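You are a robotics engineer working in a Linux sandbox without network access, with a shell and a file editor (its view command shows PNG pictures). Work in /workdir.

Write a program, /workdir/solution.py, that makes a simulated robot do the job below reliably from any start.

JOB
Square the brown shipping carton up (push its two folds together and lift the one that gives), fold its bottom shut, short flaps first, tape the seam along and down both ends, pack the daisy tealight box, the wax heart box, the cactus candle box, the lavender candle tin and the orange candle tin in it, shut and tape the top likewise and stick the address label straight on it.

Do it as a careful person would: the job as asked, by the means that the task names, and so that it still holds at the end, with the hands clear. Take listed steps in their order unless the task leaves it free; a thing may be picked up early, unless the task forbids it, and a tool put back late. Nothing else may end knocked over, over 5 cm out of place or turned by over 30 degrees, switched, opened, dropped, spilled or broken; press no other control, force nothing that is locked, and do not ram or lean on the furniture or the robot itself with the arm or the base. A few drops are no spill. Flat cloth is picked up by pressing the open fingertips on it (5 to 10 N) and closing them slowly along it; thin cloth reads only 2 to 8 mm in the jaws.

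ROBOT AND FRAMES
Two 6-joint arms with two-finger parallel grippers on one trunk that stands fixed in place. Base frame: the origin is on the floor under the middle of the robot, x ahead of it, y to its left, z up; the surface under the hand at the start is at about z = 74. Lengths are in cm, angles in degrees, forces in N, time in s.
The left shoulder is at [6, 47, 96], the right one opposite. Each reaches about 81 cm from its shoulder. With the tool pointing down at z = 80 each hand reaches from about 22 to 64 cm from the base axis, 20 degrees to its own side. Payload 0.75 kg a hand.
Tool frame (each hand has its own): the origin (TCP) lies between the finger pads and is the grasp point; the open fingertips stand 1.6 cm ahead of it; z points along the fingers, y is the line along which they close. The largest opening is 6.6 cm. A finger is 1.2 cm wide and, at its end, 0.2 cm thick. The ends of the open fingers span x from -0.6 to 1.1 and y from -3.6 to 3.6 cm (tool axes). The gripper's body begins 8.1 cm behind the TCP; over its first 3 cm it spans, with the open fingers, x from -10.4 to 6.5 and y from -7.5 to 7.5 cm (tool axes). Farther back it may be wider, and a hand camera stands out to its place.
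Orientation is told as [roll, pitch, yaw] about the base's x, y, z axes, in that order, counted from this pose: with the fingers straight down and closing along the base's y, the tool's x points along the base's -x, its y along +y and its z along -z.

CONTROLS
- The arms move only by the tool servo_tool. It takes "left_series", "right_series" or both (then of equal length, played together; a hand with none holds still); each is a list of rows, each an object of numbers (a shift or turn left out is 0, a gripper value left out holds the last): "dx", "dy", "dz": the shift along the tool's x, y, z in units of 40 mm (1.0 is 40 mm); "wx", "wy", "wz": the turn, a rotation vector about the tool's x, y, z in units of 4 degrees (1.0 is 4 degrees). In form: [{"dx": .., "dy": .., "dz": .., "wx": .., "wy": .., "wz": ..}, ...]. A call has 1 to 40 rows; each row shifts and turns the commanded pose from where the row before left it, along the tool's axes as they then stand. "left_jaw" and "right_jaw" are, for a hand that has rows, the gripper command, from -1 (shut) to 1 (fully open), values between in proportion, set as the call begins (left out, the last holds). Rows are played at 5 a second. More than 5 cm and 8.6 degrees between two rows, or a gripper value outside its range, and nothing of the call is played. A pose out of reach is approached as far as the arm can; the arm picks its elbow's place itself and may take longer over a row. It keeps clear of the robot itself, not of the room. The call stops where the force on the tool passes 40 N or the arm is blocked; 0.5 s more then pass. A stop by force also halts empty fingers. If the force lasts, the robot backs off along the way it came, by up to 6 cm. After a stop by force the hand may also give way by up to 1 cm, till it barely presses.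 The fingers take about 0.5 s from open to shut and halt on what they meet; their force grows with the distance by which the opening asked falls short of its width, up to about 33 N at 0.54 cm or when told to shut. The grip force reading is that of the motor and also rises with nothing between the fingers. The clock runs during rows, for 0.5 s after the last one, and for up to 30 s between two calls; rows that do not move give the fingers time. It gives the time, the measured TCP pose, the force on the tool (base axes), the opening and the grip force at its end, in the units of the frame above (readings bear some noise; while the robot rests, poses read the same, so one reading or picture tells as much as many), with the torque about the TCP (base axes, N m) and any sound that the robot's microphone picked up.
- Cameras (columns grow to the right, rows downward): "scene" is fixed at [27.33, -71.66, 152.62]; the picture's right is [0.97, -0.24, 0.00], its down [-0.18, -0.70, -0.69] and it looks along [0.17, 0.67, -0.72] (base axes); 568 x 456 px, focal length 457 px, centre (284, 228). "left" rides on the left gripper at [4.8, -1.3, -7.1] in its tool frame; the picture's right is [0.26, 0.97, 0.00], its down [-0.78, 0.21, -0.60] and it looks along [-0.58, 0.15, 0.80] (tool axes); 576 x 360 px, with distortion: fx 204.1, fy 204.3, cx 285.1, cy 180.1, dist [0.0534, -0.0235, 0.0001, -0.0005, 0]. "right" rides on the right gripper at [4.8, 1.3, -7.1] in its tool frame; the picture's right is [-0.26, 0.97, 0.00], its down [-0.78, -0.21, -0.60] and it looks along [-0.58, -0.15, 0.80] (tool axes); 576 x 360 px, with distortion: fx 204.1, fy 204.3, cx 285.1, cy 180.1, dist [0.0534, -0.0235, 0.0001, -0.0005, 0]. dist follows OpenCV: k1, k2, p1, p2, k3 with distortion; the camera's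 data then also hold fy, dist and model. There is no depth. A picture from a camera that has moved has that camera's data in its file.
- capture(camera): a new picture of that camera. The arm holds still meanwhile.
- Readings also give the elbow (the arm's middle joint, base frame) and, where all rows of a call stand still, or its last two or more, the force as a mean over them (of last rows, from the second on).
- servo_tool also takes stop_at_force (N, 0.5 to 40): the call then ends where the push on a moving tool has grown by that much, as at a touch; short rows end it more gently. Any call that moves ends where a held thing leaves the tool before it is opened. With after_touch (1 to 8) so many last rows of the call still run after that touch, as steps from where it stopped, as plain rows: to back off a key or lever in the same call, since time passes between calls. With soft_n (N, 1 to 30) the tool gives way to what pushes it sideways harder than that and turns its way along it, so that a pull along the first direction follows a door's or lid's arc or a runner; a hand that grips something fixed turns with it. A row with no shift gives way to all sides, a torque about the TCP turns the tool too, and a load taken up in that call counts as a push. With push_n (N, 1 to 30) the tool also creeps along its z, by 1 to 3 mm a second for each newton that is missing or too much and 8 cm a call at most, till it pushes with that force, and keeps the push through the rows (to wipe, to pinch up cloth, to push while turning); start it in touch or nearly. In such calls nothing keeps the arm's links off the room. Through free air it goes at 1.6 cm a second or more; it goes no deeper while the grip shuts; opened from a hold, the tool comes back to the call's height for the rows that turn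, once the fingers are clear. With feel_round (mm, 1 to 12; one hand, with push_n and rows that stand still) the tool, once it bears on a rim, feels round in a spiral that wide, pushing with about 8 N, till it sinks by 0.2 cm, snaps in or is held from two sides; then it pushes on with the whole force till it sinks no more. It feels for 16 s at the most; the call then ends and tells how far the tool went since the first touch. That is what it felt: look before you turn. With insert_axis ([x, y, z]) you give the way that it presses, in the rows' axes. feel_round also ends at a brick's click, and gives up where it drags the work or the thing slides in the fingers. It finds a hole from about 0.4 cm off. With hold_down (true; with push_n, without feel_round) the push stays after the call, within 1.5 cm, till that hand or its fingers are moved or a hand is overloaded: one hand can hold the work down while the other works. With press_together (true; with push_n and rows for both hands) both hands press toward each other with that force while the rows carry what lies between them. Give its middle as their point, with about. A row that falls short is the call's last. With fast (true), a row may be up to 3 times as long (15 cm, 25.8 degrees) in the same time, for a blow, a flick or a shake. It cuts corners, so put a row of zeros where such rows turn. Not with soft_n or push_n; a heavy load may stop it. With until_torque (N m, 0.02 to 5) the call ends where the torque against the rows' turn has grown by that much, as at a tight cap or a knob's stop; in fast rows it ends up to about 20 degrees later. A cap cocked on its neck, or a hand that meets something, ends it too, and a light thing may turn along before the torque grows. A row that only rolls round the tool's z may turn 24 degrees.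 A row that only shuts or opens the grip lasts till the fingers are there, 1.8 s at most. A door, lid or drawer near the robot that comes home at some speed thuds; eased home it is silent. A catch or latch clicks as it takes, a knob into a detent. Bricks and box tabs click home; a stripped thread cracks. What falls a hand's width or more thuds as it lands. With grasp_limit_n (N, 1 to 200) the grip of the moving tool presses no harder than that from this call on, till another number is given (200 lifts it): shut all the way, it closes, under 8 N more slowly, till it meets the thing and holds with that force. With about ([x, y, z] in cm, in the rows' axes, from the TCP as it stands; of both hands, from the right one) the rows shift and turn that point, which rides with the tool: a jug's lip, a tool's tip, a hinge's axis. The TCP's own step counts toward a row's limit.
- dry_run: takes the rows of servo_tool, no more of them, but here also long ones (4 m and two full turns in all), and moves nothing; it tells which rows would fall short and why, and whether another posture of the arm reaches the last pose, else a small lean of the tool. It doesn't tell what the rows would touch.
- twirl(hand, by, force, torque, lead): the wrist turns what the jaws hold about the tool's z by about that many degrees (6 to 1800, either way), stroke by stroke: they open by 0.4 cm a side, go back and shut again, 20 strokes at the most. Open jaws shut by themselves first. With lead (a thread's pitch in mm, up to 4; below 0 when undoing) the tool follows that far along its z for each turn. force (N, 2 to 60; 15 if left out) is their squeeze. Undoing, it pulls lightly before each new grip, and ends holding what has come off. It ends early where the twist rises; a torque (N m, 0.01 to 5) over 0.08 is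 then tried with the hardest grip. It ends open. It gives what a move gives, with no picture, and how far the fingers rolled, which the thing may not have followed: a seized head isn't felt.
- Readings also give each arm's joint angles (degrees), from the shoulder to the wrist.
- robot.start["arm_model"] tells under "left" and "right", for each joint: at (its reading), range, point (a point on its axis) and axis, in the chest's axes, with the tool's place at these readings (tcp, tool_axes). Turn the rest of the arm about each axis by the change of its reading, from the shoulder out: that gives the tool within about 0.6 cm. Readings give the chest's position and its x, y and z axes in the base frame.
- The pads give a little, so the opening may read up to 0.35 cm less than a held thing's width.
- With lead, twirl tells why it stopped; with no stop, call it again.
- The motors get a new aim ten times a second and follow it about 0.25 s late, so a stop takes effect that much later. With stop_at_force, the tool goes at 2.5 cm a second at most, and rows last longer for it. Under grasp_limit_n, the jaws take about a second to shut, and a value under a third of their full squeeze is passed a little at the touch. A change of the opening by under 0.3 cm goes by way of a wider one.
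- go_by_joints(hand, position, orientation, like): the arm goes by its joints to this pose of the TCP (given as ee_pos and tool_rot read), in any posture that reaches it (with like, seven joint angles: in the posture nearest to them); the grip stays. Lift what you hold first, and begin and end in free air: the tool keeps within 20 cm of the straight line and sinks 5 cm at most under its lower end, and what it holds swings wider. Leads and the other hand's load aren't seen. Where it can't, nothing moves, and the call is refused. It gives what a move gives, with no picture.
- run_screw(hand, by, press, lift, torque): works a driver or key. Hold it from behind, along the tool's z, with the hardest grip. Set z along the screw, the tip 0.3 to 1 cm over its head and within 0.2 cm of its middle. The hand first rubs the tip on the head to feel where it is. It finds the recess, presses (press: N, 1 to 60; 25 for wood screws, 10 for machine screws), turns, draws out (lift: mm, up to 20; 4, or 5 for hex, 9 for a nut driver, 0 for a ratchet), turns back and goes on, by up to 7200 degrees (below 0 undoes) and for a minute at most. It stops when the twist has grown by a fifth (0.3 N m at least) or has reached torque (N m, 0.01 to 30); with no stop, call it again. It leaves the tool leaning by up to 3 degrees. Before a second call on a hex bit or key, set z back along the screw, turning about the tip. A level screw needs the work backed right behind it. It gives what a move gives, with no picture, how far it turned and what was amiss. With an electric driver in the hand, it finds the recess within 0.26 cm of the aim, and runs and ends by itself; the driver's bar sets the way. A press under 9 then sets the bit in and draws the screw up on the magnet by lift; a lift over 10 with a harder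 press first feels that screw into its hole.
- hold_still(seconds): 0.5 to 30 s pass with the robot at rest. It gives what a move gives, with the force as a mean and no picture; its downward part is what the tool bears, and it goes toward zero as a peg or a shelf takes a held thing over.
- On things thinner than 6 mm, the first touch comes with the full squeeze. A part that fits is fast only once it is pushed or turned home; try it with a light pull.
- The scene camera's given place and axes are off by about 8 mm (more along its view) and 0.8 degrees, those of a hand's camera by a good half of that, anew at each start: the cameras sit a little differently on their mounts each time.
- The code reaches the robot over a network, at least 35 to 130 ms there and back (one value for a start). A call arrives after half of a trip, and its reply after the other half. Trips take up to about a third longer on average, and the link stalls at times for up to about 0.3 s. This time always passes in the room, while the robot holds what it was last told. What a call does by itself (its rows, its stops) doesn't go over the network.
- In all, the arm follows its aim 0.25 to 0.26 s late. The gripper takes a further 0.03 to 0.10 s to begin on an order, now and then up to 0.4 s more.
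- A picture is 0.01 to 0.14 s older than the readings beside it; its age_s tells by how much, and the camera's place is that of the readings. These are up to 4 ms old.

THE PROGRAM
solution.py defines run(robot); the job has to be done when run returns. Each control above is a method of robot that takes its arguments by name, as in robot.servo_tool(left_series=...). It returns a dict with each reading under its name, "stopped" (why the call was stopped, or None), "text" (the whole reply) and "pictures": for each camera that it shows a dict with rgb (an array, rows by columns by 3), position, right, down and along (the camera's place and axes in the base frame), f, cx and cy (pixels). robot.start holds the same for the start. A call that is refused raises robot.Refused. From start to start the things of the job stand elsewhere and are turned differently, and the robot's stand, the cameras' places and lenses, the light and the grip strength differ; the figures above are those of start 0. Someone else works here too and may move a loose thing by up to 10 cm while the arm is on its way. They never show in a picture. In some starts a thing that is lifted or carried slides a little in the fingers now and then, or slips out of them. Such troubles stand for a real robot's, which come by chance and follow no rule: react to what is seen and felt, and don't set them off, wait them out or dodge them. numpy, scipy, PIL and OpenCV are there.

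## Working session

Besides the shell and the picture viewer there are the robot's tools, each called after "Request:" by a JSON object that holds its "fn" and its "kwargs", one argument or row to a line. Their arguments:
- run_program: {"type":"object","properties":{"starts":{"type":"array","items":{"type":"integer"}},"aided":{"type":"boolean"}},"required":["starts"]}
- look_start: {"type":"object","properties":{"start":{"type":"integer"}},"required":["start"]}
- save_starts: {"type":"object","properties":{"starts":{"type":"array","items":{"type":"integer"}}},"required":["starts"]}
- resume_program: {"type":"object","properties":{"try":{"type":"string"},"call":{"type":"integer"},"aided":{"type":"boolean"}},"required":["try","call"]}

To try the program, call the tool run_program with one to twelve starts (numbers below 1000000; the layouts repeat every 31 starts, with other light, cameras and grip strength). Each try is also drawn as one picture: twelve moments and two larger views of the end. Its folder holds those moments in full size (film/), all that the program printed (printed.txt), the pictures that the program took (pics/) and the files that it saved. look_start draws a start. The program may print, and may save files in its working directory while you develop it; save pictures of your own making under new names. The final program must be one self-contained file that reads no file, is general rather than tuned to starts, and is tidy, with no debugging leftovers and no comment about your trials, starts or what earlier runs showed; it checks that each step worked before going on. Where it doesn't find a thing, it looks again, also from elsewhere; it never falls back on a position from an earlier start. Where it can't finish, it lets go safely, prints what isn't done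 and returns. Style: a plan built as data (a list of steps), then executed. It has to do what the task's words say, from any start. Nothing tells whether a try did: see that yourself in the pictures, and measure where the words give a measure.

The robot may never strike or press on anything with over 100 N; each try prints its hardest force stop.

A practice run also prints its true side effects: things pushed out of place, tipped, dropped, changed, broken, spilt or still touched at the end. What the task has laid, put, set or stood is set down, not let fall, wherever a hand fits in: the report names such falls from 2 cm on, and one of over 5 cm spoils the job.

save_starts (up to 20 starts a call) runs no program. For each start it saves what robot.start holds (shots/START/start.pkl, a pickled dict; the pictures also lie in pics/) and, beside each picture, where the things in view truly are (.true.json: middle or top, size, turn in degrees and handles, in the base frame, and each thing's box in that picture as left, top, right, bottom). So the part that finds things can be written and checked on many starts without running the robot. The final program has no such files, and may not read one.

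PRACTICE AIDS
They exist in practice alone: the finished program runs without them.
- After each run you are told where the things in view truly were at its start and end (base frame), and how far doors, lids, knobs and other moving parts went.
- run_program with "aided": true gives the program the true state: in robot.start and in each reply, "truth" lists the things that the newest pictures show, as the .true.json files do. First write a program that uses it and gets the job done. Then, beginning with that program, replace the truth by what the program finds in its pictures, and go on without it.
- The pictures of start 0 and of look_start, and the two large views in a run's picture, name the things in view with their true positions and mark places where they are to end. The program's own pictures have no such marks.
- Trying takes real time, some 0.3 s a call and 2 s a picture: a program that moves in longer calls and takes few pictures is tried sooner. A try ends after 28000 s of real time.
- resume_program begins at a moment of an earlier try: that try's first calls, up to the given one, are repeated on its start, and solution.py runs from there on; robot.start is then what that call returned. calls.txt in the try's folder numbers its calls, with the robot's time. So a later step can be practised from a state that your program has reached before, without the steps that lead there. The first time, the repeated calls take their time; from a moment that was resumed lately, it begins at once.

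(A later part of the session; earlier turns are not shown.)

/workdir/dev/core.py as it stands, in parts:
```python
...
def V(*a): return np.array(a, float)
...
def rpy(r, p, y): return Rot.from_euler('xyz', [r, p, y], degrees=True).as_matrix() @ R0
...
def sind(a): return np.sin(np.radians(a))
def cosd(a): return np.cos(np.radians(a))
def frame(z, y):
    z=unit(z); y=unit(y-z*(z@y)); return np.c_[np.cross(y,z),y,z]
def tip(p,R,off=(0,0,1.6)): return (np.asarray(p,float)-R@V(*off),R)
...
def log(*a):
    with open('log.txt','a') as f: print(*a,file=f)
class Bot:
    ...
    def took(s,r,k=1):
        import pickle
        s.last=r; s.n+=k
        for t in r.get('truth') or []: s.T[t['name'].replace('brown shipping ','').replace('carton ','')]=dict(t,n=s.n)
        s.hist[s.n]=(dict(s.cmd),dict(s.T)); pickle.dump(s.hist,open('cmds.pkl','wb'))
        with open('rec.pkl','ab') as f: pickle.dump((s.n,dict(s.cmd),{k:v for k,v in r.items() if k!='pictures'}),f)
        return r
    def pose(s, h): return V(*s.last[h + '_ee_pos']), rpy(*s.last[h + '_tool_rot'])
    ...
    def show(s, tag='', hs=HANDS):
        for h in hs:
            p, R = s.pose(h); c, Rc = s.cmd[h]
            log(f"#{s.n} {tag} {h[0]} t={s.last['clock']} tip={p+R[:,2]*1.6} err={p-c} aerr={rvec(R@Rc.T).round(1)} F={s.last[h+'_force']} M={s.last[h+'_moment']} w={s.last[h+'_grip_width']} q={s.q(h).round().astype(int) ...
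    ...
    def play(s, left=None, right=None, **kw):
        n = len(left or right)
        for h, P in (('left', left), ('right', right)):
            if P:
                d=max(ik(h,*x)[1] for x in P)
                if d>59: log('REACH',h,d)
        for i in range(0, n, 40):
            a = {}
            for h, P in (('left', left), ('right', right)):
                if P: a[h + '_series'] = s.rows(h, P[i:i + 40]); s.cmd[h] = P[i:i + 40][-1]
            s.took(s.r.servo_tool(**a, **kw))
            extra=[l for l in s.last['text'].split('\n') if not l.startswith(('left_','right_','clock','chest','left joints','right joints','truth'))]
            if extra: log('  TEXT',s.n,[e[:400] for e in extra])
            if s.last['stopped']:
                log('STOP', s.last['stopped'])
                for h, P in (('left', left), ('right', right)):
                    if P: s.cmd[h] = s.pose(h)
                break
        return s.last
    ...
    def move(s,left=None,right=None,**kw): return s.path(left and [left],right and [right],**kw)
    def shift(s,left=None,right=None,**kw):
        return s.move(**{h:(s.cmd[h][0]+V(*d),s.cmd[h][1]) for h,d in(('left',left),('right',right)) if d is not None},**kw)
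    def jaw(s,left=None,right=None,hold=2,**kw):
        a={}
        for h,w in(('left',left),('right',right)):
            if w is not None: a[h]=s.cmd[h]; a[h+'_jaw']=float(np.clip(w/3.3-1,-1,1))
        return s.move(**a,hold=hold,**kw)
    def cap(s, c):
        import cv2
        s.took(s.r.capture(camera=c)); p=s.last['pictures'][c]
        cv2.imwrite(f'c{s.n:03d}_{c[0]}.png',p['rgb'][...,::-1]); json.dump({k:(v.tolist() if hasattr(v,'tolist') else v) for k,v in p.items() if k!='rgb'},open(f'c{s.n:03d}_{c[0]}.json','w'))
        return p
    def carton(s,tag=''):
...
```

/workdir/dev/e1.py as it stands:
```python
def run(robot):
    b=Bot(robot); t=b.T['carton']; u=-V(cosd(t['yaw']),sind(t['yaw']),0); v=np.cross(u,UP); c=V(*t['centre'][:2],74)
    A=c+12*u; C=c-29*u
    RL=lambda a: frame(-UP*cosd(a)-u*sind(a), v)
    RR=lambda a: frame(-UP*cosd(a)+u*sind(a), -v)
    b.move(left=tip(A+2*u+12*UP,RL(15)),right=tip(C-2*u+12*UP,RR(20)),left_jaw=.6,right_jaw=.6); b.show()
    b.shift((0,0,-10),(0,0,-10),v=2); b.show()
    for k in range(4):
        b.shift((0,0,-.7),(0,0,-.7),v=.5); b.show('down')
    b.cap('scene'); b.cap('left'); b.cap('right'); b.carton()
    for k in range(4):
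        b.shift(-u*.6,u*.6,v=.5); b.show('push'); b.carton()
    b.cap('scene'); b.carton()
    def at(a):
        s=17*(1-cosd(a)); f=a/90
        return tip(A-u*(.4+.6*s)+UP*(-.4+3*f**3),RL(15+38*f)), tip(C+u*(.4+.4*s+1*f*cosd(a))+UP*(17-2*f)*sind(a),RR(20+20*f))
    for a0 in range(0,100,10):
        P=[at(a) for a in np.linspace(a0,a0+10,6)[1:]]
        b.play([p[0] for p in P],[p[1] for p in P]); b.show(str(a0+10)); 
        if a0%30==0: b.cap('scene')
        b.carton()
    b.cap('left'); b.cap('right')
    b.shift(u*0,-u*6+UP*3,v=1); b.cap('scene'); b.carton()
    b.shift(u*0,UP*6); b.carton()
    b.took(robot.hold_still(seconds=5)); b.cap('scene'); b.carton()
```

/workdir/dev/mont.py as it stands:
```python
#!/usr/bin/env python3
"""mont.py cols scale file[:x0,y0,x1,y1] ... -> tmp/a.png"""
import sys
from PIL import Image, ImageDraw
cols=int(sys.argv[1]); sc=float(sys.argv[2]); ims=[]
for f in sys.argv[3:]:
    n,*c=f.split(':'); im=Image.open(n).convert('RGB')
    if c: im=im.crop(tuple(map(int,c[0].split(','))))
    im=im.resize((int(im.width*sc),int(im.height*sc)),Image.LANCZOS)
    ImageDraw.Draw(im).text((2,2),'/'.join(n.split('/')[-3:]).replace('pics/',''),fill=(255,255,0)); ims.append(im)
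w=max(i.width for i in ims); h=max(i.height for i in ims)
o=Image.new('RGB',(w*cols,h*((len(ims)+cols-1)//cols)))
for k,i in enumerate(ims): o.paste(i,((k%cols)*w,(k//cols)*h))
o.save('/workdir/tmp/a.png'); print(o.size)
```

```bash
cd /workdir; cat > dev/last <<'E'
#!/bin/bash
ls -d /workdir/runs/*/ | sort | tail -${1:-1} | head -1
E
chmod +x dev/last; cd $(dev/last); cat log.txt; /workdir/dev/mont.py 4 .8 c*.png
```

```text
#1  l t=3.4 tip=[40.27  2.75 86.35] err=[0.04 0.31 0.35] aerr=[0.5 0.1 0.3] F=[-7.8, 9.3, 1.1] M=[0.21, 0.1, -0.04] w=5.29 q=[ 49  37  70   9  61 -38]
#1  r t=3.4 tip=[ 44.65 -41.86  86.11] err=[-0.3   0.45  0.11] aerr=[ 0.7 -0.  -0.3] F=[-9.3, 0.7, 1.3] M=[-0.09, -0.16, -0.06] w=5.28 q=[  -4   17  107   23   62 -111]
#2  l t=5.0 tip=[40.5   2.39 76.86] err=[ 0.26 -0.04  0.85] aerr=[-0.1 -0.4  0. ] F=[1.8, -1.3, 3.2] M=[0.24, 0.16, -0.1] w=5.29 q=[ 49  46  74  11  48 -42]
#2  r t=5.0 tip=[ 45.21 -41.94  76.48] err=[0.26 0.36 0.47] aerr=[ 1.  -0.3 -0. ] F=[-0.5, -0.9, 3.6] M=[0.03, 0.18, 0.1] w=5.28 q=[  -4   30  109   28   48 -120]
#3 down l t=6.1 tip=[40.45  2.41 75.97] err=[ 0.21 -0.02  0.67] aerr=[ 0.1 -0.3 -0. ] F=[-1.7, 2.0, 2.8] M=[0.24, 0.15, -0.06] w=5.29 q=[ 49  47  74  11  47 -42]
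#3 down r t=6.1 tip=[ 45.21 -41.93  75.81] err=[0.26 0.37 0.5 ] aerr=[ 1.  -0.4 -0.1] F=[1.9, -0.1, 3.6] M=[0.02, 0.22, 0.15] w=5.28 q=[  -4   31  109   29   48 -121]
#4 down l t=7.1 tip=[40.45  2.43 75.19] err=[0.21 0.   0.59] aerr=[ 0.1 -0.2  0.1] F=[-1.2, 2.9, 3.4] M=[0.21, 0.16, -0.04] w=5.29 q=[ 49  48  74  11  46 -42]
#4 down r t=7.1 tip=[ 45.26 -41.76  75.27] err=[0.3  0.54 0.66] aerr=[ 1.2 -0.7  0.5] F=[-0.6, 1.5, 5.4] M=[-0.09, 0.07, 0.2] w=5.28 q=[  -4   32  109   29   47 -122]
#5 down l t=8.1 tip=[40.45  2.44 74.48] err=[0.21 0.01 0.58] aerr=[ 0.1 -0.3  0.1] F=[-2.1, 2.3, 3.8] M=[0.25, 0.18, -0.06] w=5.29 q=[ 49  48  74  12  46 -42]
#5 down r t=8.1 tip=[ 45.28 -41.49  74.78] err=[0.32 0.8  0.87] aerr=[ 1.3 -0.9  0.7] F=[-2.5, 2.9, 9.1] M=[-0.25, -0.14, 0.17] w=5.27 q=[  -3   32  109   30   46 -122]
#6 down l t=9.1 tip=[40.49  2.38 74.24] err=[ 0.25 -0.05  1.04] aerr=[ 0.  -0.4 -0.2] F=[-7.4, 10.1, 10.1] M=[0.28, 0.37, -0.15] w=5.3 q=[ 49  49  74  12  45 -42]
#6 down r t=9.1 tip=[ 45.31 -41.49  74.48] err=[0.35 0.8  1.27] aerr=[ 1.4 -1.   0.6] F=[-4.9, 1.0, 18.5] M=[-0.18, 0.49, 0.3] w=5.37 q=[  -3   33  109   30   46 -123]
(1840, 364)
```

View /workdir/tmp/a.png

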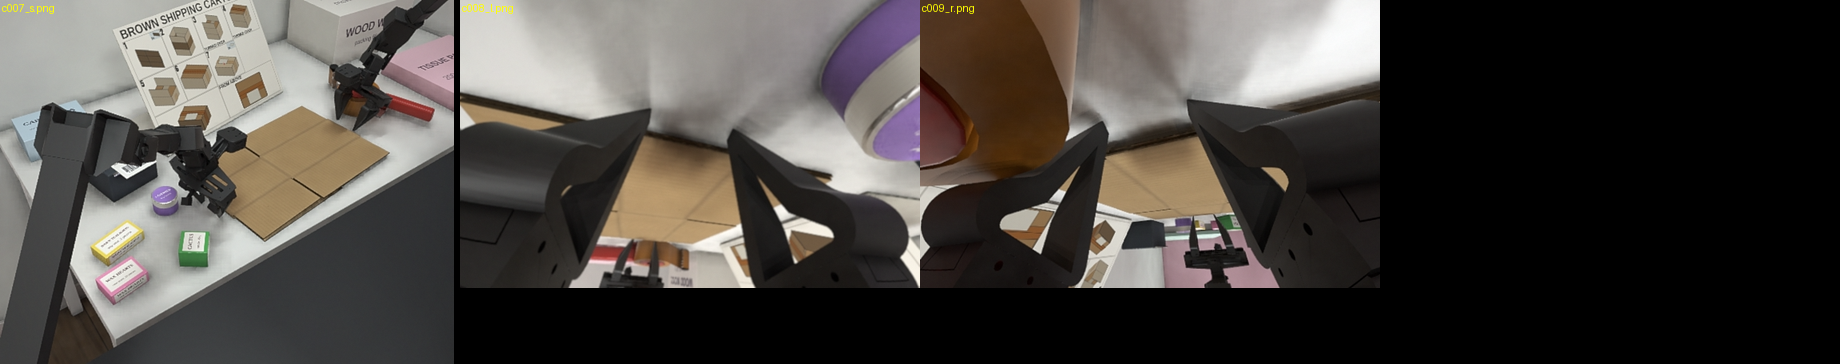

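```bash
cd /workdir; python3 - <<'E'
s=open('dev/core.py').read()
s=s.replace("s.last=r; s.n+=k","s.last={**s.last,**r}; s.n+=k")
open('dev/core.py','w').write(s)
s=open('dev/e1.py').read()
s=s.replace("tip(C-2*u+12*UP,RR(20))","tip(C-1.5*u+12*UP,RR(0))").replace("RR(20+20*f)","RR(40*f**.7)").replace("; b.show('down')","")
open('dev/e1.py','w').write(s)
E
cat dev/core.py dev/e1.py > solution.py
```

```text
(no output)
```

Request:
{"fn": "run_program", "kwargs": {
  "starts": [11],
  "aided": true
}}

```text
start 11: the program ran to its end; ended at 40 s after 35 calls; force stops 1, the hardest at 40 N; side effects: parcel is still touched; parcel left is still touched; parcel right bottom is still touched; picture: runs/007_start11/film.png
truly, at the start (base frame, cm): brown shipping carton middle [41.7, -11.5, 74.2], turned -84.0 degrees; daisy tealight box middle [42.2, 21.9, 75.2], turned -75.0 degrees; brown shipping carton inside top [37.3, -11.9, 82.8], turned -84.0 degrees; wax heart box middle [33.7, 25.1, 75.3], turned -82.0 degrees; cactus candle box middle [31.8, 11.5, 76.0], turned -38.0 degrees; lavender candle tin middle [46.2, 9.4, 75.9], turned -85.0 degrees; orange candle tin middle [59.5, 24.9, 75.9], turned 122.0 degrees; address label middle [57.1, 12.1, 81.5], turned -80.0 degrees; brown shipping carton left bottom flap middle [32.4, -8.9, 74.9], turned to 0.0 degrees (shut 90.0, open 0.0); brown shipping carton front bottom flap middle [32.4, -12.4, 74.2], turned to 0.0 degrees (shut 90.0, open 0.0); brown shipping carton left wall middle [41.4, -8.0, 74.9], turned to 2.0 degrees (shut 90.0, open 0.0); brown shipping carton back bottom flap middle [34.0, -29.3, 75.2], turned to 0.0 degrees (shut 90.0, open 0.0); brown shipping carton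 left top flap middle [50.3, -7.1, 74.9], turned to 0.0 degrees (shut 90.0, open 0.0); label feeder middle [59.7, 12.6, 77.7], turned -80.0 degrees; brown shipping carton front top flap middle [51.1, -10.6, 74.2], turned to 0.0 degrees (shut 90.0, open 0.0); brown shipping carton back wall middle [43.4, -28.4, 75.2], turned to 178.0 degrees (shut 90.0, open 0.0)
truly, at the end (base frame, cm): brown shipping carton middle [43.3, -22.7, 81.6], turned -77.0 degrees; daisy tealight box middle [42.2, 21.9, 75.2], turned -75.0 degrees; brown shipping carton inside top [40.0, -19.3, 90.1], turned -77.0 degrees; wax heart box middle [33.7, 25.1, 75.3], turned -82.0 degrees; cactus candle box middle [31.8, 11.5, 76.0], turned -38.0 degrees; lavender candle tin middle [46.2, 9.4, 75.9], turned -85.0 degrees; orange candle tin middle [59.5, 24.9, 75.9], turned 122.0 degrees; brown shipping carton right wall middle [47.8, -36.8, 94.3], turned to 38.6 degrees (shut 90.0, open 0.0); brown shipping carton right bottom flap middle [39.1, -37.9, 96.1], turned to 1.6 degrees (shut 90.0, open 0.0); brown shipping carton left wall middle [42.8, -15.3, 84.3], turned to 38.6 degrees (shut 90.0, open 0.0); brown shipping carton back wall middle [47.4, -29.4, 96.9], turned to 141.4 degrees (shut 90.0, open 0.0); brown shipping carton back bottom flap middle [38.2, -30.7, 98.8], turned to 0.0 degrees (shut 90.0, open 0.0); brown shipping carton left top flap middle [51.5, -14.0, 82.5], turned to -1.0 degrees (shut 90.0, open 0.0); brown shipping carton left bottom flap middle [34.1, -16.5, 86.1], turned to 0.0 degrees (shut 90.0, open 0.0); brown shipping carton right top flap middle [56.6, -35.6, 92.5], turned to -0.0 degrees (shut 90.0, open 0.0); brown shipping carton front top flap middle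 [52.4, -21.3, 79.8], turned to 1.6 degrees (shut 90.0, open 0.0)
truly, parts that move: brown shipping carton left bottom flap turns from 90 (shut) to 0 (open) degrees: 0 at the start, 0 to 0 on the way, 0 at the end; brown shipping carton front bottom flap turns from 90 (shut) to 0 (open) degrees: 0 at the start, 0 to 0 on the way, 0 at the end; brown shipping carton left wall turns from 90 (shut) to 0 (open) degrees: 2 at the start, 2 to 71 on the way, 38.6 at the end; brown shipping carton back bottom flap turns from 90 (shut) to 0 (open) degrees: 0 at the start, 0 to 0 on the way, 0 at the end; brown shipping carton left top flap turns from 90 (shut) to 0 (open) degrees: 0 at the start, -1 to 0 on the way, -1 at the end; brown shipping carton front top flap turns from 90 (shut) to 0 (open) degrees: 0 at the start, 0 to 3.5 on the way, 1.6 at the end; brown shipping carton back wall turns from 90 (shut) to 0 (open) degrees: 178 at the start, 109 to 178 on the way, 141.4 at the end; brown shipping carton back top flap turns from 90 (shut) to 0 (open) degrees: 0 at the start, 0 to 0 on the way, 0 at the end
```

```bash
cd /workdir; cd $(dev/last); tail -n +5 log.txt | sed 's/M=.*q=/q=/'; /workdir/dev/mont.py 4 .8 $(ls c*.png | tail -n +4)
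```

```text
#9  t=9.1 carton [41.7, -11.5, 74.2] yaw -84.0 tilt 0  pe gun [47.4, -53.3, 76.9] yaw 18.0 tilt 0 [[39.1, -57.8, 76.9]] | lW [41.4, -8.0, 74.9] 2.0 | rW [43.7, -31.9, 74.5] 2.0 | bW [43.4, -28.4, 75.2] 178.0 | lB 0 rB -0 bB 0 lT 0 bT 0
#10 push l t=10.6 tip=[40.73  2.08 74.25] err=[0.41 0.26 1.04] aerr=[-0.1 -0.6 -0.3] F=[-10.1, 13.8, 7.9] q=[ 49  49  73  12  45 -42]
#10 push r t=10.6 tip=[ 45.24 -41.36  74.16] err=[ 0.39 -0.14  0.96] aerr=[ 0.8 -0.8 -0.1] F=[-4.3, -6.1, 20.2] q=[  8  30 110   1  38 -89]
#10  t=10.6 carton [41.7, -11.5, 74.2] yaw -84.0 tilt 0  pe gun [47.4, -53.3, 76.9] yaw 18.0 tilt 0 [[39.1, -57.8, 76.9]] | lW [41.4, -8.0, 74.9] 2.0 | rW [43.7, -31.9, 74.5] 2.0 | bW [43.4, -28.4, 75.2] 178.0 | lB 0 rB -0 fB 0 lT 0 bT 0
#11 push l t=11.6 tip=[41.04  1.61 74.25] err=[0.66 0.39 1.04] aerr=[-0.1 -0.7 -0.2] F=[-10.3, 16.9, 12.3] q=[ 49  50  71  11  46 -42]
#11 push r t=11.6 tip=[ 45.26 -41.37  74.16] err=[ 0.47 -0.74  0.96] aerr=[ 0.4 -1.   0.2] F=[-3.7, -10.3, 19.5] q=[  8  30 110   0  38 -89]
#11  t=11.6 carton [41.7, -11.5, 74.2] yaw -84.0 tilt 0  pe gun [47.4, -53.3, 76.9] yaw 18.0 tilt 0 [[39.1, -57.8, 76.9]] | lW [41.4, -8.0, 74.9] 2.0 | rW [43.7, -31.9, 74.5] 2.0 | bW [43.4, -28.4, 75.2] 178.0 | lB 0 rB -0 lT 0 fT 0 bT 0
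#12 push l t=12.6 tip=[41.24  1.25 74.25] err=[0.8  0.61 1.05] aerr=[ 0.2 -0.8 -0.3] F=[-13.0, 21.7, 14.2] q=[ 50  51  69  11  48 -41]
#12 push r t=12.6 tip=[ 45.27 -41.38  74.17] err=[ 0.54 -1.34  0.97] aerr=[ 0.1 -1.   0.5] F=[-7.0, -16.5, 17.9] q=[  8  30 110   0  38 -88]
#12  t=12.6 carton [41.7, -11.7, 74.2] yaw -84.0 tilt 0  pe gun [47.4, -53.3, 76.9] yaw 18.0 tilt 0 [[39.1, -57.8, 76.9]] | lW [41.4, -8.2, 74.9] 2.0 | rW [43.8, -32.1, 74.5] 2.0 | bW [43.4, -28.6, 75.2] 178.0 | lB 0 rB -0 lT 0 fT 0 bT 0
  TEXT 13 ['stops so far: 1, the hardest at 40 N', 'stopped in row 2 (left hand): the force on the tool passed its limit at 40 N (the readings are from after the stop); the commanded pose is now the measured one']
STOP stopped in row 2 (left hand): the force on the tool passed its limit at 40 N (the readings are from after the stop); the commanded pose is now the measured one
#13 push l t=14.0 tip=[41.39  1.2  74.25] err=[0. 0. 0.] aerr=[0. 0. 0.] F=[0.5, 2.1, 2.9] q=[ 49  52  68  10  49 -42]
#13 push r t=14.0 tip=[ 45.23 -41.31  74.16] err=[0. 0. 0.] aerr=[0. 0. 0.] F=[2.8, 1.0, 4.6] q=[  8  30 110   0  38 -88]
#13  t=14.0 carton [41.8, -11.7, 74.2] yaw -85.0 tilt 0  pe gun [47.4, -53.3, 76.9] yaw 18.0 tilt 0 [[39.1, -57.8, 76.9]] | lW [41.5, -8.2, 74.9] 2.0 | rW [43.8, -32.1, 74.5] 2.0 | bW [43.4, -28.6, 75.2] 178.0 | lB 0 rB -0 lT 0 fT 0 bT 0
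#14  t=14.0 carton [41.8, -11.7, 74.2] yaw -85.0 tilt 0  pe gun [47.4, -53.3, 76.9] yaw 18.0 tilt 0 [[39.1, -57.8, 76.9]] | lW [41.5, -8.2, 74.9] 2.0 | rW [43.8, -32.1, 74.5] 2.0 | bW [43.4, -28.6, 75.2] 178.0 | lB 0 rB -0 lT 0 fT 0 bT 0
  TEXT 15 ['stops so far: 1, the hardest at 40 N']
#15 10 l t=15.8 tip=[41.47  1.13 74.28] err=[0.96 1.21 0.69] aerr=[ 1.4 -0.5 -1. ] F=[1.7, 13.4, 18.0] q=[ 49  50  71  14  44 -46]
#15 10 r t=15.8 tip=[ 44.53 -41.02  75.93] err=[-0.12 -1.25 -0.98] aerr=[-1.4  0.4  1.1] F=[5.0, -10.7, -5.4] q=[   5   28  110   11   43 -100]
#16  t=15.8 carton [41.7, -11.8, 74.7] yaw -85.0 tilt 2  pe gun [47.4, -53.3, 76.9] yaw 18.0 tilt 0 [[39.1, -57.8, 76.9]] | lW [41.4, -8.2, 75.4] 3.0 | rW [43.4, -32.2, 76.0] 3.0 | bW [43.1, -28.6, 76.7] 177.0 | lB 0 rB -0 lT 0 fT 0 bT 0
  TEXT 17 ['stops so far: 1, the hardest at 40 N']
#17 20 l t=17.5 tip=[41.7   0.59 74.35] err=[1.13 1.14 0.73] aerr=[ 0.9 -0.7 -0.7] F=[2.8, 13.1, 16.6] q=[ 48  50  74  20  39 -51]
#17 20 r t=17.5 tip=[ 44.27 -40.61  78.62] err=[-0.34 -1.25 -1.04] aerr=[-1.1  0.7  0.6] F=[2.0, -9.6, -4.8] q=[   2   24  110   17   48 -106]
#17  t=17.5 carton [41.8, -12.3, 74.2] yaw -86.0 tilt 0  pe gun [47.4, -53.3, 76.9] yaw 18.0 tilt 0 [[39.1, -57.8, 76.9]] | lW [41.6, -8.3, 77.4] 18.8 | rW [43.3, -32.4, 76.9] 18.8 | bW [43.0, -28.4, 80.0] 161.2 | lB 0 rB -0 lT 0 fT 0 bT 0
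  TEXT 18 ['stops so far: 1, the hardest at 40 N']
#18 30 l t=19.3 tip=[41.9  -0.17 74.41] err=[1.26 1.13 0.71] aerr=[ 0.8 -1.  -0.6] F=[2.2, 16.0, 17.8] q=[ 47  49  76  27  35 -57]
#18 30 r t=19.3 tip=[ 44.44 -40.14  81.3 ] err=[-0.11 -1.35 -0.85] aerr=[-1.5  0.4  0.4] F=[0.9, -10.8, -1.5] q=[   1   22  109   21   53 -109]
#18  t=19.3 carton [42.1, -13.0, 74.3] yaw -86.0 tilt 1  pe gun [47.4, -53.3, 76.9] yaw 18.0 tilt 0 [[39.1, -57.8, 76.9]] | lW [41.7, -8.4, 78.8] 28.9 | rW [43.5, -32.5, 78.2] 28.8 | bW [43.2, -27.9, 82.7] 151.1 | lB 0 rB -0 lT 0 fT 0 bT 0
  TEXT 19 ['stops so far: 1, the hardest at 40 N']
#19 40 l t=20.9 tip=[42.01 -1.14 74.5 ] err=[1.25 1.19 0.65] aerr=[ 0.7 -1.2 -0.7] F=[1.0, 15.7, 10.1] q=[ 47  50  78  35  32 -65]
#19 40 r t=20.9 tip=[ 44.58 -39.39  83.75] err=[ 0.09 -1.33 -0.59] aerr=[-1.3 -0.2 -0. ] F=[2.4, -10.7, 0.5] q=[   0   20  108   26   57 -111]
#20  t=20.9 carton [42.3, -13.9, 74.3] yaw -85.0 tilt 1  pe gun [47.4, -53.3, 76.9] yaw 18.0 tilt 0 [[39.1, -57.8, 76.9]] | lW [41.8, -8.5, 80.1] 39.1 | rW [43.8, -32.7, 79.5] 39.0 | bW [43.3, -27.2, 85.3] 140.9 | lB 0 rB -0 lT 0 bT 0
  TEXT 21 ['stops so far: 1, the hardest at 40 N']
#21 50 l t=22.6 tip=[42.11 -2.26 74.58] err=[1.22 1.31 0.48] aerr=[ 0.9 -1.  -0. ] F=[-5.9, 21.5, 9.6] q=[ 47  50  78  44  29 -72]
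#21 50 r t=22.6 tip=[ 44.5  -38.42  85.92] err=[ 0.1  -1.23 -0.24] aerr=[-1.  -0.2 -0.1] F=[2.8, -9.2, 4.2] q=[  -1   18  107   29   61 -112]
#21  t=22.6 carton [42.4, -15.0, 74.4] yaw -85.0 tilt 1  | lW [41.8, -8.5, 81.2] 49.3 | rW [43.8, -32.7, 80.6] 49.3 | bW [43.3, -26.3, 87.5] 130.7 | lB 0 rB -0 lT 0 fT 0 bT 0
  TEXT 22 ['stops so far: 1, the hardest at 40 N']
#22 60 l t=24.3 tip=[42.04 -3.75 74.67] err=[1.   1.27 0.2 ] aerr=[ 1.  -0.8 -0. ] F=[-8.9, 23.3, 9.7] q=[ 47  51  77  52  28 -80]
#22 60 r t=24.3 tip=[ 44.44 -37.15  87.45] err=[ 0.13 -0.9  -0.11] aerr=[-0.6 -0.2 -0.5] F=[0.0, -6.5, 5.1] q=[  -1   17  107   33   64 -114]
#22  t=24.3 carton [42.4, -16.4, 74.4] yaw -85.0 tilt 1  | lW [41.7, -8.6, 82.3] 60.5 | rW [43.9, -32.9, 81.6] 60.5 | bW [43.1, -25.0, 89.4] 119.5 | lB 0 rB -0 lT 0 fT 0 bT 0
  TEXT 23 ['stops so far: 1, the hardest at 40 N']
#23 70 l t=25.9 tip=[41.96 -5.41 74.77] err=[ 0.76  1.2  -0.22] aerr=[ 1.2 -0.7 -0.2] F=[-7.9, 18.8, 4.6] q=[ 48  53  76  62  27 -88]
#23 70 r t=25.9 tip=[ 44.53 -35.92  88.76] err=[ 0.31 -0.69  0.24] aerr=[-0.  -0.4 -1. ] F=[1.7, -5.1, 7.4] q=[  -1   16  106   37   66 -114]
#24  t=25.9 carton [42.4, -18.0, 74.5] yaw -84.0 tilt 1  | lW [41.5, -8.8, 83.0] 71.0 | rW [44.0, -33.0, 82.3] 71.0 | bW [43.1, -23.8, 90.8] 109.0 | lB 0 rB -0 lT 0 rT -0 fT 0 bT 0
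  TEXT 25 ['stops so far: 1, the hardest at 40 N']
#25 80 l t=27.6 tip=[41.56 -8.05 76.04] err=[0.19 0.29 0.34] aerr=[ 0.4 -0.4  0. ] F=[-7.6, 9.9, 4.6] q=[ 49  54  73  70  27 -94]
#25 80 r t=27.6 tip=[ 44.47 -34.56  89.42] err=[ 0.35 -0.35  0.44] aerr=[-0.3 -1.2 -0.3] F=[1.2, -0.7, 2.6] q=[   0   16  106   40   67 -116]
#25  t=27.6 carton [41.8, -20.3, 78.7] yaw -84.0 tilt 16  | lW [41.9, -11.0, 84.0] 57.9 | rW [44.2, -34.5, 89.8] 57.9 | bW [44.3, -25.2, 95.1] 122.1 | lB 0 rB -0 bB 0 lT 0 rT -0 fT 1 bT 0
  TEXT 26 ['stops so far: 1, the hardest at 40 N']
#26 90 l t=29.4 tip=[41.7  -9.93 76.96] err=[0.14 0.17 0.37] aerr=[ 0.3 -0.3  0.2] F=[-6.8, 10.1, 4.3] q=[ 50  56  71  78  27 -99]
#26 90 r t=29.4 tip=[ 44.27 -33.54  89.56] err=[ 0.25 -0.35  0.57] aerr=[-0.6 -1.2 -0.4] F=[-0.6, -1.9, 3.7] q=[   0   17  107   43   67 -118]
#26  t=29.4 carton [42.8, -21.3, 81.3] yaw -80.0 tilt 26  | lW [42.6, -13.1, 84.5] 44.6 | rW [46.6, -35.1, 94.1] 44.6 | bW [46.3, -26.9, 97.2] 135.4 | lB 0 rB 1 bB 0 lT 0 rT -0 bT 0
  TEXT 27 ['stops so far: 1, the hardest at 40 N']
#27 100 l t=31.0 tip=[ 42.01 -10.63  76.22] err=[ 0.26  1.2  -1.44] aerr=[ 2.5 -0.8 -0.2] F=[-10.9, 23.0, 3.5] q=[  50   58   69   84   27 -105]
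#27 100 r t=31.0 tip=[ 44.58 -33.65  89.33] err=[ 0.65 -1.43  0.81] aerr=[-1.3 -2.5 -0.3] F=[3.3, -12.0, 8.6] q=[  -1   18  107   46   67 -121]
#28  t=31.0 carton [43.2, -21.6, 81.0] yaw -79.0 tilt 28  | lW [42.7, -13.9, 83.7] 40.7 | rW [47.0, -35.4, 94.1] 40.7 | bW [46.5, -27.7, 96.8] 139.3 | lB 0 rB 2 bB 0 lT -1 fT 4 bT 0
  TEXT 31 ['stops so far: 1, the hardest at 40 N']
#32  t=33.5 carton [43.0, -23.0, 80.7] yaw -79.0 tilt 24  | lW [42.7, -15.8, 83.9] 38.7 | rW [47.1, -38.0, 92.4] 38.7 | bW [46.8, -30.8, 95.6] 141.3 | lB 0 rB 1 bB 0 lT -1 rT -0 bT 0
  TEXT 33 ['stops so far: 1, the hardest at 40 N']
#33  t=34.6 carton [43.2, -22.6, 81.5] yaw -77.0 tilt 28  | lW [42.7, -15.2, 84.2] 38.6 | rW [47.5, -36.8, 94.2] 38.6 | bW [47.1, -29.4, 96.8] 141.4 | lB 0 rB 2 bB 0 lT -1 rT -0 fT 2
#35  t=40.3 carton [43.3, -22.7, 81.6] yaw -77.0 tilt 28  | lW [42.8, -15.3, 84.3] 38.6 | rW [47.8, -36.8, 94.3] 38.6 | bW [47.4, -29.4, 96.9] 141.4 | lB 0 rB 2 bB 0 lT -1 rT -0 fT 2
(1840, 1092)
```

View /workdir/tmp/a.png

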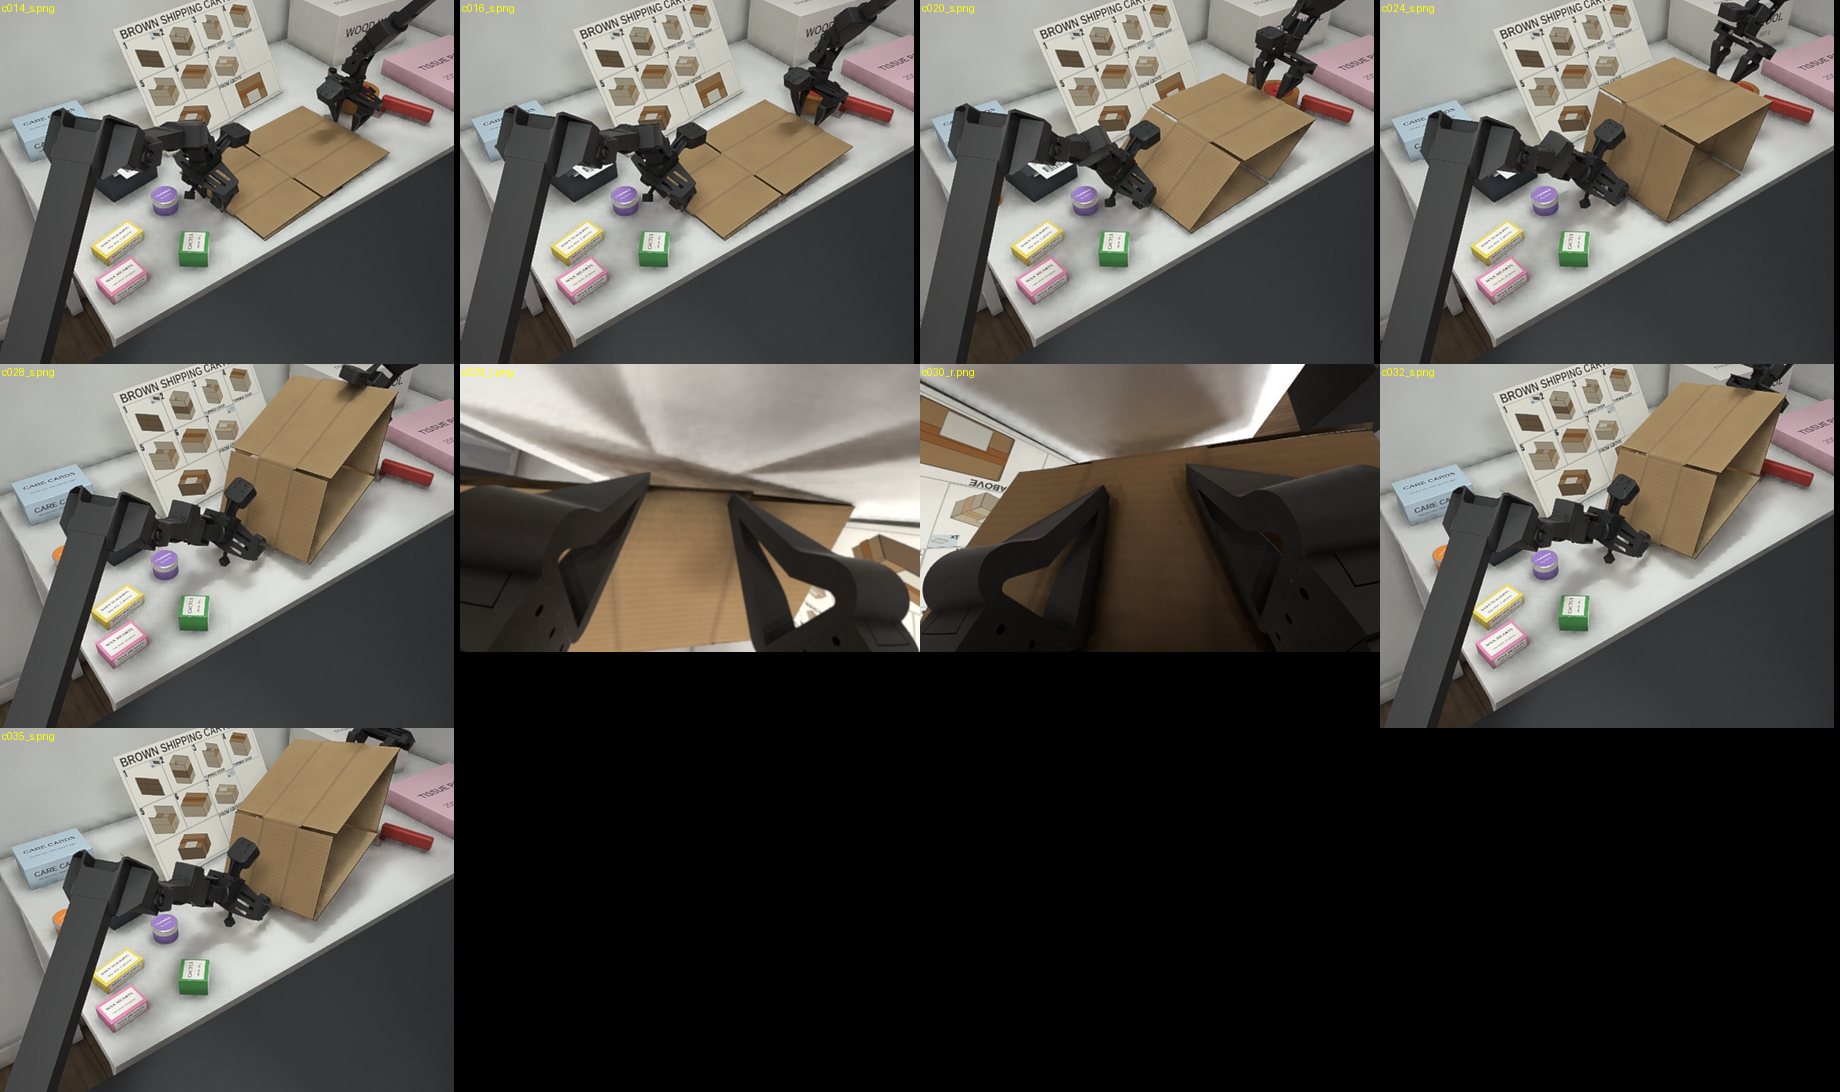

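```bash
cd /workdir; python3 - <<'E'
s=open('dev/core.py').read()
s=s.replace("'right joints','truth')","'right joints','truth','stops so far')")
s+='''
    def gun(s,tag=''):
        t=s.T['red tape gun']; p,R=s.pose('right'); c=V(*t['centre']); h=V(*t['handles'][0])
        log(f"#{s.n} {tag} gun(n={t['n']}) c={c} h={h} yaw={t['yaw']} tilt={t['tilt']} z={t['foot_top_z']} inhand h={R.T@(h-p)} c={R.T@(c-p)} fw={s.last['right_finger_force']}")
'''
open('dev/core.py','w').write(s)
E
cat > dev/e2.py <<'E'
def run(robot):
    b=Bot(robot); t=b.T['carton']; u=-V(cosd(t['yaw']),sind(t['yaw']),0); v=np.cross(u,UP); c=V(*t['centre'][:2],74)
    b.move(right=(V(40,-55,98),rpy(0,0,0)),left=(V(30,25,100),rpy(0,0,-60))); b.cap('right'); g=b.T['red tape gun']
    X=V(cosd(g['yaw']),sind(g['yaw']),0); G=np.c_[X,-UP,np.cross(X,-UP)]; H=V(*g['handles'][0])
    beta=28; Rg=frame(V(sind(beta),cosd(beta),0),V(0,0,1)); pg=V(4.0,0.3,0)
    tool=lambda o,G:(o+G@pg,G@Rg)
    p,R=tool(H,G)
    b.move(right=(p+8*UP,R)); b.move(right=(p-.4*UP,R),v=2); b.show('at',['right'])
    e=p-b.pose('right')[0]; b.shift(right=e); b.show('at',['right'])
    b.jaw(right=0); b.show('grip',['right']); b.cap('right'); b.gun()
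    b.shift(right=(0,0,8),v=1); b.show('lift',['right']); b.gun(); b.cap('scene'); b.gun()
    ROL=V(23.55,0,-3.35)
    def at(r,th):
        X=-u*cosd(th)-UP*sind(th); G=np.c_[X,v,np.cross(X,v)]; return tool(r-G@ROL,G)
    b.shift(right=(0,0,15),v=2)
    r0=c-u*24+UP*2.5
    b.move(right=at(r0+UP*8,70),v=2,w=5); b.show('up',['right']); b.cap('scene'); b.gun()
    RL=lambda a: frame(-UP*cosd(a)-u*sind(a), v)
    b.move(left=tip(c+8*u+UP*8,RL(30))); b.move(left=tip(c+8*u-UP*.2,RL(30)),v=2);b.show('hold',['left']); b.cap('left')
    b.move(right=at(r0+UP*2,70),v=2); b.show('dn',['right']); b.gun()
    for z in (1,0,-1,-2):
        b.move(right=at(r0+UP*z,70),v=.5); b.show('dn',['right']); b.gun()
    for s in (2,4,6,8,12):
        b.move(right=at(r0+UP*z+u*s,70),v=.5); b.show('roll',['right']); b.gun()
    b.cap('scene'); b.cap('left'); b.carton()
    for s in (2,4,6):
        b.move(right=at(r0+UP*(z+s)+u*(12+s/2),70),v=.5); b.show('rise',['right']); b.gun()
    b.cap('scene'); b.cap('left'); b.cap('right'); b.carton(); log(list(b.T))
E
cat dev/core.py dev/e2.py > solution.py
```

```text
(no output)
```

Request:
{"fn": "run_program", "kwargs": {
  "starts": [11],
  "aided": true
}}

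```text
start 11: the program ran to its end; ended at 42 s after 33 calls; force stops 0; side effects: parcel left is still touched; parcel gun is still touched; picture: runs/008_start11/film.png
truly, at the start (base frame, cm): brown shipping carton middle [41.7, -11.5, 74.2], turned -84.0 degrees; daisy tealight box middle [42.2, 21.9, 75.2], turned -75.0 degrees; brown shipping carton inside top [37.3, -11.9, 82.8], turned -84.0 degrees; wax heart box middle [33.7, 25.1, 75.3], turned -82.0 degrees; cactus candle box middle [31.8, 11.5, 76.0], turned -38.0 degrees; lavender candle tin middle [46.2, 9.4, 75.9], turned -85.0 degrees; orange candle tin middle [59.5, 24.9, 75.9], turned 122.0 degrees; address label middle [57.1, 12.1, 81.5], turned -80.0 degrees; brown shipping carton left bottom flap middle [32.4, -8.9, 74.9], turned to 0.0 degrees (shut 90.0, open 0.0); brown shipping carton front bottom flap middle [32.4, -12.4, 74.2], turned to 0.0 degrees (shut 90.0, open 0.0); brown shipping carton left wall middle [41.4, -8.0, 74.9], turned to 2.0 degrees (shut 90.0, open 0.0); brown shipping carton back bottom flap middle [34.0, -29.3, 75.2], turned to 0.0 degrees (shut 90.0, open 0.0); brown shipping carton left top flap middle [50.3, -7.1, 74.9], turned to 0.0 degrees (shut 90.0, open 0.0); label feeder middle [59.7, 12.6, 77.7], turned -80.0 degrees; brown shipping carton front top flap middle [51.1, -10.6, 74.2], turned to 0.0 degrees (shut 90.0, open 0.0); brown shipping carton back wall middle [43.4, -28.4, 75.2], turned to 178.0 degrees (shut 90.0, open 0.0)
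truly, at the end (base frame, cm): brown shipping carton middle [42.0, -12.0, 74.2], turned -85.0 degrees; daisy tealight box middle [42.2, 21.9, 75.2], turned -75.0 degrees; brown shipping carton inside top [37.6, -12.5, 82.8], turned -85.0 degrees; wax heart box middle [33.7, 25.1, 75.3], turned -82.0 degrees; cactus candle box middle [31.8, 11.5, 76.0], turned -38.0 degrees; lavender candle tin middle [46.2, 9.4, 75.9], turned -85.0 degrees; address label middle [57.1, 12.1, 81.5], turned -80.0 degrees; brown shipping carton left wall middle [41.7, -8.5, 74.8], turned to 2.0 degrees (shut 90.0, open 0.0); red tape gun middle [44.0, -43.6, 88.4], turned -34.0 degrees; brown shipping carton left bottom flap middle [32.7, -9.4, 74.8], turned to 0.0 degrees (shut 90.0, open 0.0); brown shipping carton left top flap middle [50.6, -7.7, 74.9], turned to 0.0 degrees (shut 90.0, open 0.0); brown shipping carton front bottom flap middle [32.7, -12.9, 74.2], turned to 0.1 degrees (shut 90.0, open 0.0); brown shipping carton front top flap middle [51.3, -11.1, 74.2], turned to 0.0 degrees (shut 90.0, open 0.0); brown shipping carton back bottom flap middle [34.3, -29.8, 75.2], turned to 0.0 degrees (shut 90.0, open 0.0); brown shipping carton back wall middle [43.6, -28.9, 75.2], turned to 178.0 degrees (shut 90.0, open 0.0); brown shipping carton back top flap middle [53.0, -28.1, 75.2], turned to 0.0 degrees (shut 90.0, open 0.0)
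truly, parts that move: brown shipping carton left bottom flap turns from 90 (shut) to 0 (open) degrees: 0 at the start, 0 to 0 on the way, 0 at the end; brown shipping carton front bottom flap turns from 90 (shut) to 0 (open) degrees: 0 at the start, 0 to 0.1 on the way, 0.1 at the end; brown shipping carton left wall turns from 90 (shut) to 0 (open) degrees: 2 at the start, 2 to 2 on the way, 2 at the end; brown shipping carton back bottom flap turns from 90 (shut) to 0 (open) degrees: 0 at the start, 0 to 0 on the way, 0 at the end; brown shipping carton left top flap turns from 90 (shut) to 0 (open) degrees: 0 at the start, 0 to 0 on the way, 0 at the end; brown shipping carton front top flap turns from 90 (shut) to 0 (open) degrees: 0 at the start, 0 to 0 on the way, 0 at the end; brown shipping carton back wall turns from 90 (shut) to 0 (open) degrees: 178 at the start, 178 to 178 on the way, 178 at the end; brown shipping carton back top flap turns from 90 (shut) to 0 (open) degrees: 0 at the start, 0 to 0 on the way, 0 at the end
```

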